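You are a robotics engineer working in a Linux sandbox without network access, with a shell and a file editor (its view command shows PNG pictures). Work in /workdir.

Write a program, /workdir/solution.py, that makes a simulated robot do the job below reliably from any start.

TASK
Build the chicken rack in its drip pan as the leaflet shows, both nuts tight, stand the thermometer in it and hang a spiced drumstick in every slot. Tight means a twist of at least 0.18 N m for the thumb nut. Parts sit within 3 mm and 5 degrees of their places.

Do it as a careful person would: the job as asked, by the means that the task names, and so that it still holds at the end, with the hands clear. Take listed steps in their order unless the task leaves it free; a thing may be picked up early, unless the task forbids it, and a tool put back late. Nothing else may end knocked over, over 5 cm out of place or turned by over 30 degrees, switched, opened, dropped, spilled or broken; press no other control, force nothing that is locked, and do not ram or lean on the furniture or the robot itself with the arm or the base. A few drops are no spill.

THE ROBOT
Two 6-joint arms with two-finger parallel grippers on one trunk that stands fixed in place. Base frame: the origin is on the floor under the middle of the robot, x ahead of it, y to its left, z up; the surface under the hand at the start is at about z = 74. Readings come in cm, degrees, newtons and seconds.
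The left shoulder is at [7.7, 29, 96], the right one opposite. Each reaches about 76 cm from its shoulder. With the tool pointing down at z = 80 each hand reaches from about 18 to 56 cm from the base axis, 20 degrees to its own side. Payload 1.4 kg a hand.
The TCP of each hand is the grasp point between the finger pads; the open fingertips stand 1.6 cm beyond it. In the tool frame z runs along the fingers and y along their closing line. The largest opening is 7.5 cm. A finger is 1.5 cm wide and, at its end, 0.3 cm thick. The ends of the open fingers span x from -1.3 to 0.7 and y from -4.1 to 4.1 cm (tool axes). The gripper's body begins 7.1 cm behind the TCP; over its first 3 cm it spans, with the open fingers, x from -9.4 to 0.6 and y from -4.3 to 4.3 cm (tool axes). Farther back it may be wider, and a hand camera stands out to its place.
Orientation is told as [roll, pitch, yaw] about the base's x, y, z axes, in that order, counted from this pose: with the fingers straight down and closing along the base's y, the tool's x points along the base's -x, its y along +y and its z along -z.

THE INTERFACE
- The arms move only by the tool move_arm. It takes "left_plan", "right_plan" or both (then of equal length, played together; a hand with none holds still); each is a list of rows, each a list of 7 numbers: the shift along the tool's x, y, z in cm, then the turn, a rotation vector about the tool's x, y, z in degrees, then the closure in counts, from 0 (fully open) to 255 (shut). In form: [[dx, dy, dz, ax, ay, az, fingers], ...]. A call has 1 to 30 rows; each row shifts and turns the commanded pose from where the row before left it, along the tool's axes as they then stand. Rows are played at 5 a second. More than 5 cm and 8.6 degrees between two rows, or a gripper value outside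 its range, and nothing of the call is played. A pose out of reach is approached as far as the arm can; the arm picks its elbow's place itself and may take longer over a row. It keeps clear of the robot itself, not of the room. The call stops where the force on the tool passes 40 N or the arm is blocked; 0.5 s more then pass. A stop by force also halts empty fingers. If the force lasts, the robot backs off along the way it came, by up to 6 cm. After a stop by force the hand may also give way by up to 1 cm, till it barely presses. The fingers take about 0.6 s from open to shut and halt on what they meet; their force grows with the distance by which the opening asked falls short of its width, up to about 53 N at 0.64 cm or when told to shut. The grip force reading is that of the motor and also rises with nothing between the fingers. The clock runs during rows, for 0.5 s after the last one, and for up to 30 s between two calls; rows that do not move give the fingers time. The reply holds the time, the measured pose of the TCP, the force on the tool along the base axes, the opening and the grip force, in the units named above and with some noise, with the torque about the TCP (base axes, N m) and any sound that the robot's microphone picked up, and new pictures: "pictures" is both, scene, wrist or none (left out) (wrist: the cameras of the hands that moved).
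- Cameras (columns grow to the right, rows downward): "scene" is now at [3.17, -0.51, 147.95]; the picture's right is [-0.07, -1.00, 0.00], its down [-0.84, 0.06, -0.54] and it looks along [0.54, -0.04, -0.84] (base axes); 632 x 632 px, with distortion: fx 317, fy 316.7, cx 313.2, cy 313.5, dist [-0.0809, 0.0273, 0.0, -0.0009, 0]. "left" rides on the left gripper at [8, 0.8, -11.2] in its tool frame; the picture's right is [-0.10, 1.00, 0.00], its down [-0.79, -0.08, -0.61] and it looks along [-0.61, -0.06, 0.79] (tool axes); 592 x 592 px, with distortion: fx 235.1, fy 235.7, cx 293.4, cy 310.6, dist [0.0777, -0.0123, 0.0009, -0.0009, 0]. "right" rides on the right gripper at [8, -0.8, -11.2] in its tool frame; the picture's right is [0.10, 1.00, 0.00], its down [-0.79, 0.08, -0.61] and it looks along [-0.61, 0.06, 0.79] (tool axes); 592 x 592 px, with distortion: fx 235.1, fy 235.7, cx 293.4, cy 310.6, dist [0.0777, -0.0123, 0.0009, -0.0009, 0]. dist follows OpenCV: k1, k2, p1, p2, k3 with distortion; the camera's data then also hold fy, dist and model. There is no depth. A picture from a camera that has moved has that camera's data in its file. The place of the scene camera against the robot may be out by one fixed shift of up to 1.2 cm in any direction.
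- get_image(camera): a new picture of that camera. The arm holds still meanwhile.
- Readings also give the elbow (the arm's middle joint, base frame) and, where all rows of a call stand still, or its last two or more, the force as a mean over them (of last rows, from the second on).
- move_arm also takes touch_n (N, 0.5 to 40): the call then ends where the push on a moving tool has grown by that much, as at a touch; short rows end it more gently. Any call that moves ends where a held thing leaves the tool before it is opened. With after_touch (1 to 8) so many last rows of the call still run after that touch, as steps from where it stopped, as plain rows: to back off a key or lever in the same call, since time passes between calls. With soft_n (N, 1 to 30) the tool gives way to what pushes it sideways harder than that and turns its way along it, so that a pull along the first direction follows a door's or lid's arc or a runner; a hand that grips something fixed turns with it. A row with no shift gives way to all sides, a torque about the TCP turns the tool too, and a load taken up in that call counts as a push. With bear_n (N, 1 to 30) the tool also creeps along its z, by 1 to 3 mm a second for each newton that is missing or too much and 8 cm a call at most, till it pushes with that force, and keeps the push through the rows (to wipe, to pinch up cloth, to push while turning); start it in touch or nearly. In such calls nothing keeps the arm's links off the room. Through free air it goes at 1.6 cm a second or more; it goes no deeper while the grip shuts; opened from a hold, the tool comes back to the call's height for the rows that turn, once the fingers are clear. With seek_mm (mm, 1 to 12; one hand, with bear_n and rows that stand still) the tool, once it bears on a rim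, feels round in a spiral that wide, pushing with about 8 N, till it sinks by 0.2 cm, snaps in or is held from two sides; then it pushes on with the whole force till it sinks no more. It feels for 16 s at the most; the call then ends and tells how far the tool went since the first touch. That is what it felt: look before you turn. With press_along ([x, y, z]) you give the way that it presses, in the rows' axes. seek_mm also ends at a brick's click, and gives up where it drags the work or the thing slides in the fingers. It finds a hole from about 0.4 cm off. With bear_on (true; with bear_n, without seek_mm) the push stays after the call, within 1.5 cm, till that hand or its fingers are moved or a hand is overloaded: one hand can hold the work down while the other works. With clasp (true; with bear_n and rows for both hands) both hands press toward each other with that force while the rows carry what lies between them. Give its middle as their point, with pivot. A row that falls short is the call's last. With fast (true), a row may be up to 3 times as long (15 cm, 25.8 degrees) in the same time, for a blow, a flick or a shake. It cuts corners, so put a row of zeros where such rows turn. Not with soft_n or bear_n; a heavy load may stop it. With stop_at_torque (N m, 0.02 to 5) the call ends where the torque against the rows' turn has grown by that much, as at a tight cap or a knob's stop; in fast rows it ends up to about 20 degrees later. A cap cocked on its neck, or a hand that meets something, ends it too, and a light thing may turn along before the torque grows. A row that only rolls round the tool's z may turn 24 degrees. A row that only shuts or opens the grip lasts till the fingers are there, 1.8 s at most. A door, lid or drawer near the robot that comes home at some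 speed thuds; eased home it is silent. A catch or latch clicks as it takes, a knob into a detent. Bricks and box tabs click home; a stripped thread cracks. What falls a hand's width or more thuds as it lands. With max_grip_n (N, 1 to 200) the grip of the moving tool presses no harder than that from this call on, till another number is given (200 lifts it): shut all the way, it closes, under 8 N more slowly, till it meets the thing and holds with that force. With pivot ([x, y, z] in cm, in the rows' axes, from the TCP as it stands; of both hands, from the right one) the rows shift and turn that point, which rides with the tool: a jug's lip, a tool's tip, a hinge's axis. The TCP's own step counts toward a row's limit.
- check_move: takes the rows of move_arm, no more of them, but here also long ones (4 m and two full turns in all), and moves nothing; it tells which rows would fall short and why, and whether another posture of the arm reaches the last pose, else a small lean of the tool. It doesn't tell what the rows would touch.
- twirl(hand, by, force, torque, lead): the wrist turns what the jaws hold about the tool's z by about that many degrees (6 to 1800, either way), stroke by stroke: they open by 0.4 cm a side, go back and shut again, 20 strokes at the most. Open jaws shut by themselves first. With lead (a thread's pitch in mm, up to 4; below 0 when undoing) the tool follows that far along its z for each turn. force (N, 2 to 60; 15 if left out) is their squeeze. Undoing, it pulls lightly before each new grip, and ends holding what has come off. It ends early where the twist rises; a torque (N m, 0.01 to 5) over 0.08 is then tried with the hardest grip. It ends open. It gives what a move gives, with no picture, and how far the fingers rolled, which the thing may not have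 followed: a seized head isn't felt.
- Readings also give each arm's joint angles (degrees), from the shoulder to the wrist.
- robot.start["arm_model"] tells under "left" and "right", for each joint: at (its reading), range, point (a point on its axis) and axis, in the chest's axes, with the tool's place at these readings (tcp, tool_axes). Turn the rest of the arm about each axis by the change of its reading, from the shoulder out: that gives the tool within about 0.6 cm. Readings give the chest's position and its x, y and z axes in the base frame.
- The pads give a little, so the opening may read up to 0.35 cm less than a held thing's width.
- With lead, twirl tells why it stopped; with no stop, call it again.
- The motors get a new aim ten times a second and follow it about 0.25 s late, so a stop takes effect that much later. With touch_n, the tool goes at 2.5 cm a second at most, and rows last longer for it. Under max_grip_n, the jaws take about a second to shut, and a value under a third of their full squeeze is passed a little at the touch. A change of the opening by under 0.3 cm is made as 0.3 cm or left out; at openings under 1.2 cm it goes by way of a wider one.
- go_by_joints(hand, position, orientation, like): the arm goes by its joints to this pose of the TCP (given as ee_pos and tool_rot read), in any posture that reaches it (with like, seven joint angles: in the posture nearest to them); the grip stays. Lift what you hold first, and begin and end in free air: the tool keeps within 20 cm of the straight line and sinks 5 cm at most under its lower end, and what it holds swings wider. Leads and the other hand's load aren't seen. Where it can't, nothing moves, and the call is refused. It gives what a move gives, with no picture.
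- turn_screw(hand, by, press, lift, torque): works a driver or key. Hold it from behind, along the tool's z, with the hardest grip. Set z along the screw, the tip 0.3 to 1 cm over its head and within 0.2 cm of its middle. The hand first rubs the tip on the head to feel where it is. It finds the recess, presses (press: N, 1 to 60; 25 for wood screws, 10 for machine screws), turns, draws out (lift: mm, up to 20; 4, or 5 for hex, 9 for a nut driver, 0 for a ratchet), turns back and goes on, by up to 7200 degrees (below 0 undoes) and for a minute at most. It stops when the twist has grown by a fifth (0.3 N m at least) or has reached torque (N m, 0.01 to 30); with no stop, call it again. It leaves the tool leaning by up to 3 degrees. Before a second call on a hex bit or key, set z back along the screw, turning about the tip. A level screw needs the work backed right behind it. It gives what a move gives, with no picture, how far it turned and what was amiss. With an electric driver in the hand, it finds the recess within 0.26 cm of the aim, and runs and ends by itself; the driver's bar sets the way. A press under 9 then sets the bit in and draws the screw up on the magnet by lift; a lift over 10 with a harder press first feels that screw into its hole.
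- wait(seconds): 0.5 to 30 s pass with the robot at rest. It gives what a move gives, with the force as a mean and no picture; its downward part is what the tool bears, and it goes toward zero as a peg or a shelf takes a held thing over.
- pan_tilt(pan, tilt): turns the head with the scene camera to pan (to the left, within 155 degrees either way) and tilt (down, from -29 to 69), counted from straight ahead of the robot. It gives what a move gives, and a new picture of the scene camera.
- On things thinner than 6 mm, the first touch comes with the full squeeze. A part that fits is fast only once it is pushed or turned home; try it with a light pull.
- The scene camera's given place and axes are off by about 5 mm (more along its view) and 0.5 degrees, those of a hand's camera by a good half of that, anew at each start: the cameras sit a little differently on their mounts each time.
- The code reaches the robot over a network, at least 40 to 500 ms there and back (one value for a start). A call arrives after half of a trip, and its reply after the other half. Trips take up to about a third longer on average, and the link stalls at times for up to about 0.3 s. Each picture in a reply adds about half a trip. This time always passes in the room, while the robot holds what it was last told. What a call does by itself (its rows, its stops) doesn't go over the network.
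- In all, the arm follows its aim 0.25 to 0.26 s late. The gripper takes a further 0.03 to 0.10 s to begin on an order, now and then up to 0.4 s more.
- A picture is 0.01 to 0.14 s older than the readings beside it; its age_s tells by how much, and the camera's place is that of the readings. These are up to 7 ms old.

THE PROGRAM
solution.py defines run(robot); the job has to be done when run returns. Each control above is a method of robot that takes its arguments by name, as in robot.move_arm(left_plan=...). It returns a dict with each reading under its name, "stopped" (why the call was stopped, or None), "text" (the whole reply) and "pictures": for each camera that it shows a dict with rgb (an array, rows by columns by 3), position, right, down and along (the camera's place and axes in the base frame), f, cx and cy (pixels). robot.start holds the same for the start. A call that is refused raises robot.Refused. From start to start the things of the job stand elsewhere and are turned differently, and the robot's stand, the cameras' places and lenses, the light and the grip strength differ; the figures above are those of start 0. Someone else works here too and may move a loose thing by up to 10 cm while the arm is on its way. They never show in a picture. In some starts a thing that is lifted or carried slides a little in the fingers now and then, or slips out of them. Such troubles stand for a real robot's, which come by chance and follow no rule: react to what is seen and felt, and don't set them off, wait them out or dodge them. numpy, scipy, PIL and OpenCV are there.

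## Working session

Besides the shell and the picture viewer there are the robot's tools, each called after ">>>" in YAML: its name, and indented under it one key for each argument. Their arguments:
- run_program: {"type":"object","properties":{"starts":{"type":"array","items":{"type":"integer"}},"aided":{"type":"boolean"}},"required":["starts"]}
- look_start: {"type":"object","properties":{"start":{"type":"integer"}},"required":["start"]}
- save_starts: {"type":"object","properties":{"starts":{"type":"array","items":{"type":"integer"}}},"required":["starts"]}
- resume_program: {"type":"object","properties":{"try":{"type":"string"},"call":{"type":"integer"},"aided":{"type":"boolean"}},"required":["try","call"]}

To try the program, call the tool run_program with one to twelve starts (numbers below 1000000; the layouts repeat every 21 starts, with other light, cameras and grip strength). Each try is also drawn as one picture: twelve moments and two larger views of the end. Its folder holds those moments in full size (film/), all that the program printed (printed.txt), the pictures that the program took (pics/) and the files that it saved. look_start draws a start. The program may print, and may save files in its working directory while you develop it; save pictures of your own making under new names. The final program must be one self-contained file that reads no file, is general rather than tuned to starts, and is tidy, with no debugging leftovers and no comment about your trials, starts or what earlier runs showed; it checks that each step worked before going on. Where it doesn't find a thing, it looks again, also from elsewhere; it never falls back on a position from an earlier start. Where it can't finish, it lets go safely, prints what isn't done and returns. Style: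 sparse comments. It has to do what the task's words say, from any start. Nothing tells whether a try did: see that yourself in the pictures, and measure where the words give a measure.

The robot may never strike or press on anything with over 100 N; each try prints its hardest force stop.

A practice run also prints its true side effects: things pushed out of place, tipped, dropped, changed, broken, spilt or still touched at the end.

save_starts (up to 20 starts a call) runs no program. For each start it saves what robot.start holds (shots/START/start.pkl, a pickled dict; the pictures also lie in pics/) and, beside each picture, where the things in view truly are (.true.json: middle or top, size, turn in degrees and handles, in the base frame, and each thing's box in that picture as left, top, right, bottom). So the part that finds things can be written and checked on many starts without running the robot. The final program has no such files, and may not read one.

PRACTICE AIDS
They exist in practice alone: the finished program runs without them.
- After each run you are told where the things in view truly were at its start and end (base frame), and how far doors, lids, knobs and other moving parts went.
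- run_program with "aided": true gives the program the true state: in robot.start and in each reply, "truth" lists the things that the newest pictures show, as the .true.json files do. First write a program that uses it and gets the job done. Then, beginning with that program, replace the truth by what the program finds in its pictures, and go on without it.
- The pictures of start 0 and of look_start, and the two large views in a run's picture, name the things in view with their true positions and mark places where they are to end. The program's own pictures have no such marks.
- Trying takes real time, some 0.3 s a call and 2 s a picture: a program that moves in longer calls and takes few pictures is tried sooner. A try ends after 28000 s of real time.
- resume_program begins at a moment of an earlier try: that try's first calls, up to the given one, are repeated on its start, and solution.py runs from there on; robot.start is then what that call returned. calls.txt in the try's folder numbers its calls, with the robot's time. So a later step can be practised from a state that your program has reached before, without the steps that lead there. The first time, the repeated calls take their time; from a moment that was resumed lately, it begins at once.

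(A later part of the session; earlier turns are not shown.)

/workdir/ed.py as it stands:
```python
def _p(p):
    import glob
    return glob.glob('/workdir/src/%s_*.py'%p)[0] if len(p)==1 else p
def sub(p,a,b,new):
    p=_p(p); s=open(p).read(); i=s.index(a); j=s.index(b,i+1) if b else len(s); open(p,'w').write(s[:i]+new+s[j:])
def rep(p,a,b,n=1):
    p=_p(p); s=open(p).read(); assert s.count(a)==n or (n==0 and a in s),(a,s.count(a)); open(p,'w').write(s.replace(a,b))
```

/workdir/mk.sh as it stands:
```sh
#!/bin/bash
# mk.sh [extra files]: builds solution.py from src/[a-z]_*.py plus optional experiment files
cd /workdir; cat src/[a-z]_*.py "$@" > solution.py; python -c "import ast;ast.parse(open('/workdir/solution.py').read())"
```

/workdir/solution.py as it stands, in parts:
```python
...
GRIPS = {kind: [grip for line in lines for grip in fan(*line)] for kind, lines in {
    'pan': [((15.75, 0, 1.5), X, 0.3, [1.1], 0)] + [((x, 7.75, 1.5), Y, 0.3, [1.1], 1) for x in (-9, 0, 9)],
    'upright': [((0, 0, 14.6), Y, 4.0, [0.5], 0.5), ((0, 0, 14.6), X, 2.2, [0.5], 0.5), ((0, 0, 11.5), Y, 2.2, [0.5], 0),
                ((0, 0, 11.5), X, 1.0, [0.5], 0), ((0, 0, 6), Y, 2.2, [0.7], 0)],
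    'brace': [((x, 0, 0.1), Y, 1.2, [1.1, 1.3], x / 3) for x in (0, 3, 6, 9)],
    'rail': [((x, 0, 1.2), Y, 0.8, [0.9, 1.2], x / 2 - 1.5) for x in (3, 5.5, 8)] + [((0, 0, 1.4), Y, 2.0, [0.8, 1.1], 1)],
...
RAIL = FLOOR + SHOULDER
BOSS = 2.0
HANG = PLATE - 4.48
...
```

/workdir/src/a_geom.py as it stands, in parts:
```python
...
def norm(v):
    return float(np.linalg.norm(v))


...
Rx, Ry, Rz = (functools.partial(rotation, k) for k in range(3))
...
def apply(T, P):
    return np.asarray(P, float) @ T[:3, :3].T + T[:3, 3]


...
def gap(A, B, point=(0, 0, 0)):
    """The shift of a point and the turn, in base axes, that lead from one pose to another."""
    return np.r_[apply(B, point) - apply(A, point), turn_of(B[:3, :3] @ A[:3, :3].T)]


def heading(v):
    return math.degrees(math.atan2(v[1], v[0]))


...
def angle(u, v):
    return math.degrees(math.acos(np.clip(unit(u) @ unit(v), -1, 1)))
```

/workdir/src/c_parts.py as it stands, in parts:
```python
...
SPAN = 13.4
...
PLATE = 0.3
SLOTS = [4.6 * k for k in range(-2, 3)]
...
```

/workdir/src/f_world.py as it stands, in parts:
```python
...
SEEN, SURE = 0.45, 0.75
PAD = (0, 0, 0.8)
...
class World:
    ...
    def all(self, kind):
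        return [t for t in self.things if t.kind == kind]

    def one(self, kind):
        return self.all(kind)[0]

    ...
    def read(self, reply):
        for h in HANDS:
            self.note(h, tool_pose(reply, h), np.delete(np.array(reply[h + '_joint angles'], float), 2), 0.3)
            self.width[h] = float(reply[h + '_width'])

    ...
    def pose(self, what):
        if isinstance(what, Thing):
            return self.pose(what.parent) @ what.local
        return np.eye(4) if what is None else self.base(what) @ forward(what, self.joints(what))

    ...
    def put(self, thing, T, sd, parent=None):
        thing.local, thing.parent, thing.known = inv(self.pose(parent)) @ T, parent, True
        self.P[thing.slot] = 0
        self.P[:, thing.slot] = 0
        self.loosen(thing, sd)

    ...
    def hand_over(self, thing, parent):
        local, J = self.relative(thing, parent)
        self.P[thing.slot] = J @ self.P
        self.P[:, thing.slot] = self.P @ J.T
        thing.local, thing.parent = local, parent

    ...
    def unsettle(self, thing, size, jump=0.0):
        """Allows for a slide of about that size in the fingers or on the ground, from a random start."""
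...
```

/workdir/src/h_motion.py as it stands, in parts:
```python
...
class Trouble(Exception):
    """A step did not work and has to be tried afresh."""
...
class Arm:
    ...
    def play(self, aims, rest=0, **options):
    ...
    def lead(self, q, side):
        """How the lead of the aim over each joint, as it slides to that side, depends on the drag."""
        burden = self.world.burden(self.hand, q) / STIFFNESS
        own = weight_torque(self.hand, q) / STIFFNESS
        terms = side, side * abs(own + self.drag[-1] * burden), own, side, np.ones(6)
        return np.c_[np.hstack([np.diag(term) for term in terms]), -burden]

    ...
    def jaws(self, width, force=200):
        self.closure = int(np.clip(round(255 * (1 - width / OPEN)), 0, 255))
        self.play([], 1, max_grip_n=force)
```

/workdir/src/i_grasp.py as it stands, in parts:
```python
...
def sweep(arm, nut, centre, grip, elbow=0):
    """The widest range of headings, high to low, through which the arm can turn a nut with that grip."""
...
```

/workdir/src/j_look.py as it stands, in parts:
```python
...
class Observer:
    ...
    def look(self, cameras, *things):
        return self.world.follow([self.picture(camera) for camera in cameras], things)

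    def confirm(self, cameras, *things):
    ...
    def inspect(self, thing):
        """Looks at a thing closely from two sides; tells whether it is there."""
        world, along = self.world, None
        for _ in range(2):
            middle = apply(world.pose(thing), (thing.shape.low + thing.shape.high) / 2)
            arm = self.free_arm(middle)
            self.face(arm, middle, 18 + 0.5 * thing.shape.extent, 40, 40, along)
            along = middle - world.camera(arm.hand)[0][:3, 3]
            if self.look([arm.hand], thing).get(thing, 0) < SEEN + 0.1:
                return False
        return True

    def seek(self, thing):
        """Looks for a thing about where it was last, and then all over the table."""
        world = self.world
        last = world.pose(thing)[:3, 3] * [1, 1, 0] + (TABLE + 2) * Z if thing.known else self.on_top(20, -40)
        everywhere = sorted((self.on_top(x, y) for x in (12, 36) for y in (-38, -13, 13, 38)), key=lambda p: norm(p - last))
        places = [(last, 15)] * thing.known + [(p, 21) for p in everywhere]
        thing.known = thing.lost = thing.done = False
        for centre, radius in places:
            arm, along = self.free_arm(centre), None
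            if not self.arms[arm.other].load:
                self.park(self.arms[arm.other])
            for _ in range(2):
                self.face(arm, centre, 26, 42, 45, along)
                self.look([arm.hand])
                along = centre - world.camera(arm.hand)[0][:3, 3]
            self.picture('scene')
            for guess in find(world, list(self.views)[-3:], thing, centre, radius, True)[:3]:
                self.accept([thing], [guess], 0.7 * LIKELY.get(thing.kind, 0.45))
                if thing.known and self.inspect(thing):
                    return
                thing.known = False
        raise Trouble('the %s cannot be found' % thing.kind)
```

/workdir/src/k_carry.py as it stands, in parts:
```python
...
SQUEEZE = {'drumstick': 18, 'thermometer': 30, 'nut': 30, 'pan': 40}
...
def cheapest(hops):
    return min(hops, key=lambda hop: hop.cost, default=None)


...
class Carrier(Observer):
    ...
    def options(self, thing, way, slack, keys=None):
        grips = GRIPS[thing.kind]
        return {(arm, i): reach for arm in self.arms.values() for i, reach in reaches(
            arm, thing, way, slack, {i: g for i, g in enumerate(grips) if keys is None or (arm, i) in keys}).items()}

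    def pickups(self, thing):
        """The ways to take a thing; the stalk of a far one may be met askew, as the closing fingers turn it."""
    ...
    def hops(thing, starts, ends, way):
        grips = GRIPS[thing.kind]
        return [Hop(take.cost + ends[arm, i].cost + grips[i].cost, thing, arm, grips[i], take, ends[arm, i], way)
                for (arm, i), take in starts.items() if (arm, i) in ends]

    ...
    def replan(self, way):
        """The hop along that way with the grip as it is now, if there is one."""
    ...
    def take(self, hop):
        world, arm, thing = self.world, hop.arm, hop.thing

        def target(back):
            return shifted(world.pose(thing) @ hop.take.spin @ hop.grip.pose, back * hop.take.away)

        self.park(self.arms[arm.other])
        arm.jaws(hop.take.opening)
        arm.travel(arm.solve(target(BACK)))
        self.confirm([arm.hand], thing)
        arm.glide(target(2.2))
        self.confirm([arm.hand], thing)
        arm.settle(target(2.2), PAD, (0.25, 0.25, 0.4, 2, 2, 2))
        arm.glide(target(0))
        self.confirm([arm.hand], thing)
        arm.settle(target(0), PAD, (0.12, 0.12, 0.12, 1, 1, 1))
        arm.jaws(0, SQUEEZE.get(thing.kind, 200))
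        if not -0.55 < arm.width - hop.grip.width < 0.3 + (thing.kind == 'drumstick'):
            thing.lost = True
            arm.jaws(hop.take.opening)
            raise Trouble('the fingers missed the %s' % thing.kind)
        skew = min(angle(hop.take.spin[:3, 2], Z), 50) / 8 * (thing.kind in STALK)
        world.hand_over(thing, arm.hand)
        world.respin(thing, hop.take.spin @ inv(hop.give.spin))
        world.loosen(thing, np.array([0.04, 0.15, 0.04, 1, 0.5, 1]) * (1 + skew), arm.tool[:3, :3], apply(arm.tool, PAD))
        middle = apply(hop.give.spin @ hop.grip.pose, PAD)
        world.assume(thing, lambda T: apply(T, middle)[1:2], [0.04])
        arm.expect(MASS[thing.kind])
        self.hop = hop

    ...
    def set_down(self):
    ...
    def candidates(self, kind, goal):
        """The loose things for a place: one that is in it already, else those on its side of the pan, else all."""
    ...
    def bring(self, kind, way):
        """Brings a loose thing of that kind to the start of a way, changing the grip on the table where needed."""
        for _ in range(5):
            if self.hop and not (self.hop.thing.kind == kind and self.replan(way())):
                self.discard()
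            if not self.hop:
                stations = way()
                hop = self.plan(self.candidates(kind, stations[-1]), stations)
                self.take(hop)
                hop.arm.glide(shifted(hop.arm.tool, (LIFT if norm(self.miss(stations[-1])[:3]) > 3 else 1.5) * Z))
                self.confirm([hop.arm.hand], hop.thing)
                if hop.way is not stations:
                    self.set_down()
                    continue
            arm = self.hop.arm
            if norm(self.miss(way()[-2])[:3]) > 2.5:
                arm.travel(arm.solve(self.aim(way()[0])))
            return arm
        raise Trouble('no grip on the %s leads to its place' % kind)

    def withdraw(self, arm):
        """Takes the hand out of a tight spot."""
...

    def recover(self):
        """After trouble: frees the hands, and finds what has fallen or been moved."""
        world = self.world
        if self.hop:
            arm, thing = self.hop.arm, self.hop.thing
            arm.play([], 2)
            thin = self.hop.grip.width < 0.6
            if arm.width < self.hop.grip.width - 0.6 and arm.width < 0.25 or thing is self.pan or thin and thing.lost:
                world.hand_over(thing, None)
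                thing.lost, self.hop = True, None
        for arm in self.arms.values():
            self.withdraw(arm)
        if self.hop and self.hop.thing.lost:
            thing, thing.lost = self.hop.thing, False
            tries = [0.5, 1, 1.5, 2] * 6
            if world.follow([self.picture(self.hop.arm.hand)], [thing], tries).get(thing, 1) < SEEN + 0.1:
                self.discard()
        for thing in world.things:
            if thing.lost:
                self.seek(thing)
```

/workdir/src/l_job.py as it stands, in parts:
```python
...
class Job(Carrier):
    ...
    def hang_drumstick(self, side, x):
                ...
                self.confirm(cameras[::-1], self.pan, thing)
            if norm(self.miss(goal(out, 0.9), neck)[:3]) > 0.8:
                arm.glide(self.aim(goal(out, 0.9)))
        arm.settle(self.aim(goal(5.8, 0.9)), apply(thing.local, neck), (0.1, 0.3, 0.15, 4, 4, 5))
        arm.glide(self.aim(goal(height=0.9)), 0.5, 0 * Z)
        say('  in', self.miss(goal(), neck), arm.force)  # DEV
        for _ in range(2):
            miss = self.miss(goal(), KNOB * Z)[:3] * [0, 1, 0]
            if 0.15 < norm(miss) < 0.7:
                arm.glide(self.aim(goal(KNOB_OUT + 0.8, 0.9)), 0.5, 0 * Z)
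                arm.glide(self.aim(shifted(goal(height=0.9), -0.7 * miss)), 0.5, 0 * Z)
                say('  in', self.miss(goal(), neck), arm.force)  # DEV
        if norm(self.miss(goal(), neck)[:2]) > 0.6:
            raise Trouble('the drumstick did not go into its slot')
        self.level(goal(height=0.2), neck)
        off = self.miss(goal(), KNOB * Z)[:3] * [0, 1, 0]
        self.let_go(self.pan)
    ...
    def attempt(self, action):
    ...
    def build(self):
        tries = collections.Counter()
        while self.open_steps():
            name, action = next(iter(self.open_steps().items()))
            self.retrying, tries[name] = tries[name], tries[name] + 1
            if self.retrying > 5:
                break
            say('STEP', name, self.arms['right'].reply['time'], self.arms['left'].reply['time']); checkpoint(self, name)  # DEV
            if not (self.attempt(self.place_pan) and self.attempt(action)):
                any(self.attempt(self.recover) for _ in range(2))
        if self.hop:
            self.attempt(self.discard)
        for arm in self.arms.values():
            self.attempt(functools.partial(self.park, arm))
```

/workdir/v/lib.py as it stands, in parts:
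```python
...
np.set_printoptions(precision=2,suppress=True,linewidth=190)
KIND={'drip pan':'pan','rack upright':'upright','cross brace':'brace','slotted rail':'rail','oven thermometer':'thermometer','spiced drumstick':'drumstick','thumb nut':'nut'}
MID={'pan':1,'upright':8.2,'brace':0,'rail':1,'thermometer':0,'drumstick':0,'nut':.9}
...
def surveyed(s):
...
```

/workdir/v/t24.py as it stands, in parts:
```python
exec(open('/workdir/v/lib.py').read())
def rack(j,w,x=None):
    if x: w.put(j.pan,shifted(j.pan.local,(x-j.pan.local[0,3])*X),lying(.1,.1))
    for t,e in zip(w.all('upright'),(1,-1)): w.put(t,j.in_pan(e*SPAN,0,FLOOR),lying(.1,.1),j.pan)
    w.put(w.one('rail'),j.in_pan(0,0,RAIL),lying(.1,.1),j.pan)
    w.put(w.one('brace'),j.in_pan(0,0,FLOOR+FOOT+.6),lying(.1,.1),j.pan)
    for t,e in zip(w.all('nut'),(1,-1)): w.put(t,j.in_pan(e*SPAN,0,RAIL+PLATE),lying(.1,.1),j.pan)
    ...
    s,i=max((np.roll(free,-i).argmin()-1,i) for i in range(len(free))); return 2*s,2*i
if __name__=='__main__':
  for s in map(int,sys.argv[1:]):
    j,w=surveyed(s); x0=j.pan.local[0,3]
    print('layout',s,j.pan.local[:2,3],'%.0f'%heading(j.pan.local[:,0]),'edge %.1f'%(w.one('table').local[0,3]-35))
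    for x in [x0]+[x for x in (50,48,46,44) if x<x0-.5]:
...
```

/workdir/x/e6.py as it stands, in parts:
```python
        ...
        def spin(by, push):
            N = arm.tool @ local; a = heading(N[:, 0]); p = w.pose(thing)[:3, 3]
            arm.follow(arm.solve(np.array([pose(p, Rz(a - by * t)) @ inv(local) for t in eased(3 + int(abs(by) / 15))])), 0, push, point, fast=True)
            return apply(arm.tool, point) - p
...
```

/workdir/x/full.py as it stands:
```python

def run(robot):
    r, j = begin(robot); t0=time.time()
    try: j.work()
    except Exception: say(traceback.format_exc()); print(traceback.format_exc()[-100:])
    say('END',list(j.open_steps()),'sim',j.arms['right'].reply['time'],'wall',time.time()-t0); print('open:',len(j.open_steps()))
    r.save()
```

```bash
cd /workdir; cat > /tmp/e4.py <<'EOF'
exec(open('ed.py').read())
rep('l','0.15 < norm(miss) < 0.7','0.18 < norm(miss) < 0.7')
rep('j','''            if self.look([arm.hand], thing).get(thing, 0) < SEEN + 0.1:''','''            if self.look([arm.hand], *[self.pan] * (thing.parent is self.pan), thing).get(thing, 0) < SEEN + 0.1:''')
rep('j','''        world = self.world
        last = world.pose(thing)''','''        world = self.world
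        if thing.known and thing.parent is self.pan:
            world.unsettle(thing, 0.15)
            if self.inspect(thing):
                thing.lost = False
                return
        last = world.pose(thing)''')
sub('k','    def recover(self)','''        if self.hop and self.hop.thing.lost''','''    def recover(self, dropped):
        """After trouble: frees the hands, and finds what has fallen or been moved."""
        world = self.world
        if self.hop:
            arm, thing, width = self.hop.arm, self.hop.thing, self.hop.grip.width
            with contextlib.suppress(Dropped):
                arm.play([], 2)
            empty = arm.width < min(width - 0.6, 0.25) or width < 0.6 and (dropped or thing.lost)
            if empty or arm.closure < 255 or thing is self.pan:
                placed = thing is not self.pan and norm(gap(world.pose(self.pan), world.pose(thing))[:2] / (16, 8)) < 1
                world.hand_over(thing, self.pan if placed else None)
                thing.lost, self.hop = True, None
        for arm in self.arms.values():
            arm.mishaps.append(arm.q)
            with contextlib.suppress(Trouble):
                self.withdraw(arm)
''')
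rep('k','''        arm.jaws(0, SQUEEZE.get(thing.kind, 200))
''','''        if norm(gap(target(0), arm.tool, PAD)[:3]) > 0.7:
            raise Trouble('the hand does not get to the %s' % thing.kind)
        arm.jaws(0, SQUEEZE.get(thing.kind, 200))
''')
rep('k','''                self.confirm([hop.arm.hand], hop.thing)
                if hop.way is not stations:
                    self.set_down()
                    continue
''','''                taken = hop.thing.local
                self.confirm([hop.arm.hand], hop.thing)
                if norm(gap(taken, hop.thing.local) / np.repeat([1, 12], 3)) > 0.6 and not self.replan(hop.way):
                    continue
                if hop.way is not stations:
                    self.set_down()
                    continue
''')
rep('l','''            if not (self.attempt(self.place_pan) and self.attempt(action)):
                any(self.attempt(self.recover) for _ in range(2))
''','''            if self.attempt(self.place_pan) and self.attempt(action):
                for arm in self.arms.values():
                    arm.mishaps.clear()
            else:
                any(self.attempt(lambda: self.recover(isinstance(self.trouble, Dropped))) for _ in range(2))
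''')
EOF
python /tmp/e4.py; cat > v/t31.py <<'EOF'
exec(open('/workdir/v/lib.py').read())
src=open('/workdir/v/t24.py').read(); exec(src[src.index('def rack'):].split('\nif __name__')[0].split('\nfor ')[0])
for s in map(int,sys.argv[1:]):
    j,w=surveyed(s); x=j.pan.local[0,3]; rack(j,w,x-4 if x>47 else x); T=w.pose(w.one('rail'))
    w.put(w.one('thermometer'),pose(apply(T,BOSS*Z)-2.95*Z),np.zeros(6),j.pan)
    for side in (-1,1):
      out=[]
      for xs in SLOTS[::-1]:
        way=[pose(apply(T,(xs,side*o,0))+(HANG+.9)*Z,Rz(heading(T[:,0])+90)) for o in (7.5,5,KNOB_OUT)]
        loose=j.candidates('drumstick',way[-1]); ends=j.options(loose[0],way,1.0); H=[h for t in loose for h in j.hops(t,j.pickups(t),ends,way)]
        h=cheapest(H); al=[r.cost for r in ends.values() if abs(r.spin[0,1])<.01]
        out.append('%s sp%d/%d c%.1f al%d'%(h.arm.hand[0],heading(h.take.spin[:,0])-heading(w.pose(h.thing)[2,:2]),heading(h.give.spin[:,0]),h.cost,len(al)) if h else 'none al%d'%len(al))
      print(s,side,' | '.join(out))
EOF
v/py v/t31.py 0 2 4 10
```

```text
0 -1 r sp-179/0 c2.3 al8 | r sp-179/0 c2.3 al10 | r sp-179/0 c2.3 al13 | r sp-179/0 c2.3 al14 | r sp-179/0 c2.3 al17
0 1 l sp-180/180 c2.4 al7 | l sp-180/180 c2.3 al9 | l sp-180/180 c2.3 al10 | l sp-180/180 c2.3 al14 | l sp-180/180 c2.3 al19
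2 -1 r sp-180/0 c2.3 al16 | r sp-180/0 c2.3 al15 | r sp-180/0 c2.3 al17 | r sp-180/0 c2.4 al15 | r sp-180/0 c3.6 al17
2 1 l sp-179/180 c2.3 al12 | l sp-179/180 c2.3 al12 | l sp-179/180 c2.3 al16 | l sp-179/180 c2.3 al17 | l sp-179/180 c2.5 al17
4 -1 r sp-180/0 c2.6 al12 | r sp-180/0 c2.3 al18 | r sp-180/0 c2.3 al19 | r sp-180/0 c2.3 al20 | r sp-180/0 c2.6 al22
4 1 l sp-180/180 c2.2 al16 | l sp-180/180 c2.2 al16 | l sp-180/180 c2.3 al14 | l sp-180/180 c3.1 al13 | l sp-180/132 c3.5 al15
10 -1 r sp-180/-59 c3.4 al0 | r sp-180/-48 c3.4 al0 | r sp-180/0 c2.3 al8 | r sp-180/0 c2.3 al12 | r sp-180/0 c2.3 al18
10 1 l sp-179/-156 c3.4 al1 | l sp-179/180 c2.4 al3 | l sp-179/180 c2.3 al5 | l sp-179/180 c2.3 al9 | l sp-179/180 c2.3 al16
```

```bash
cd /workdir; ./mk.sh x/dev.py x/full.py; (timeout 550 python v/fake.py 10 2>&1 | tail -5); grep -E "TROUBLE|TURN|TIGHT|END|Error" /tmp/fake/dbg.txt | cut -c1-200
```

```text
n its core dimension 0, with gufunc signature (n?,k),(k,m?)->(n?,m?) (size 37 is different from 31)

open: 17
0 0 0.1693284511566162
ValueError: matmul: Input operand 1 has a mismatch in its core dimension 0, with gufunc signature (n?,k),(k,m?)->(n?,m?) (size 37 is different from 31)
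   0 END ['the far upright', 'the near upright', 'the brace', 'the rail', 'the near nut', 'the far nut', 'the thermometer', 'drumstick 1', 'drumstick 2', 'drumstick 3', 'drumstick 4', 'drumstick 5', '
```

```bash
cd /workdir; python - <<'EOF'
exec(open('ed.py').read())
rep('h','own, side, np.ones(6)\n','own, np.ones(6), side, np.ones(6)\n')
EOF
./mk.sh x/dev.py x/full.py; (timeout 550 python v/fake.py 10 2>&1 | tail -5); grep -E "TROUBLE|TURN|TIGHT|END|Error" /tmp/fake/dbg.txt | cut -c1-200
```

```text
open: 0
630 5138 42.3992223739624
 225 TURN right 524 292 0.00011459665254114654
 308 TIGHT 2202 0.44 9
 348 TURN right 428 348 44.0000000001187
 498 TIGHT 2212 0.54 27
 868 END [] sim 1281 wall 42.36853218078613
```

```bash
cd /workdir; cat > v/t32.py <<'EOF'
exec(open('/workdir/v/lib.py').read())
src=open('/workdir/v/t24.py').read(); exec(src[src.index('def rack'):].split('\nif __name')[0].split('\nfor ')[0])
for s,d in ((10,4),(10,4.7),(10,8),(9,4),(1,4),(5,4),(0,4)):
    j,w=surveyed(s); x=j.pan.local[0,3]; rack(j,w,x-d); nut=w.all('nut')[0]
    for n in w.all('nut'): n.known=False
    c=apply(w.pose(j.pan),(SPAN,0,RAIL+PLATE)); out=[]
    for e in (46,44,42,0):
        O=[(arm,g.pose,*sweep(arm,nut,c,g.pose,e)) for arm in j.arms.values() for g in GRIPS['nut'] if g.pose[2,2]<-.25]
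        arm,g,a,b=max(O,key=lambda o:min(o[2]-o[3],200)*(150-angle(o[1][:3,2],-Z))); out.append('%s %d tilt %.0f'%(arm.hand[0],a-b,angle(g[:3,2],-Z)))
    print(s,'%.1f'%(x-d),'edge %.1f'%(w.one('table').local[0,3]-35),out)
EOF
v/py v/t32.py
```

```text
10 52.5 edge 33.9 ['l 32 tilt 68', 'l 36 tilt 68', 'l 36 tilt 68', 'l 40 tilt 68']
10 51.8 edge 33.9 ['l 36 tilt 68', 'l 36 tilt 68', 'l 36 tilt 68', 'l 40 tilt 68']
10 48.5 edge 33.9 ['l 48 tilt 68', 'r 40 tilt 44', 'r 44 tilt 44', 'r 60 tilt 44']
9 50.3 edge 33.8 ['r 40 tilt 68', 'r 40 tilt 64', 'r 44 tilt 68', 'r 40 tilt 44']
1 48.7 edge 28.5 ['r 48 tilt 44', 'r 52 tilt 44', 'r 56 tilt 44', 'r 68 tilt 44']
5 48.2 edge 28.2 ['r 52 tilt 44', 'r 52 tilt 44', 'r 56 tilt 44', 'r 68 tilt 44']
0 46.1 edge 29.1 ['r 80 tilt 44', 'r 88 tilt 44', 'r 88 tilt 44', 'r 96 tilt 44']
```

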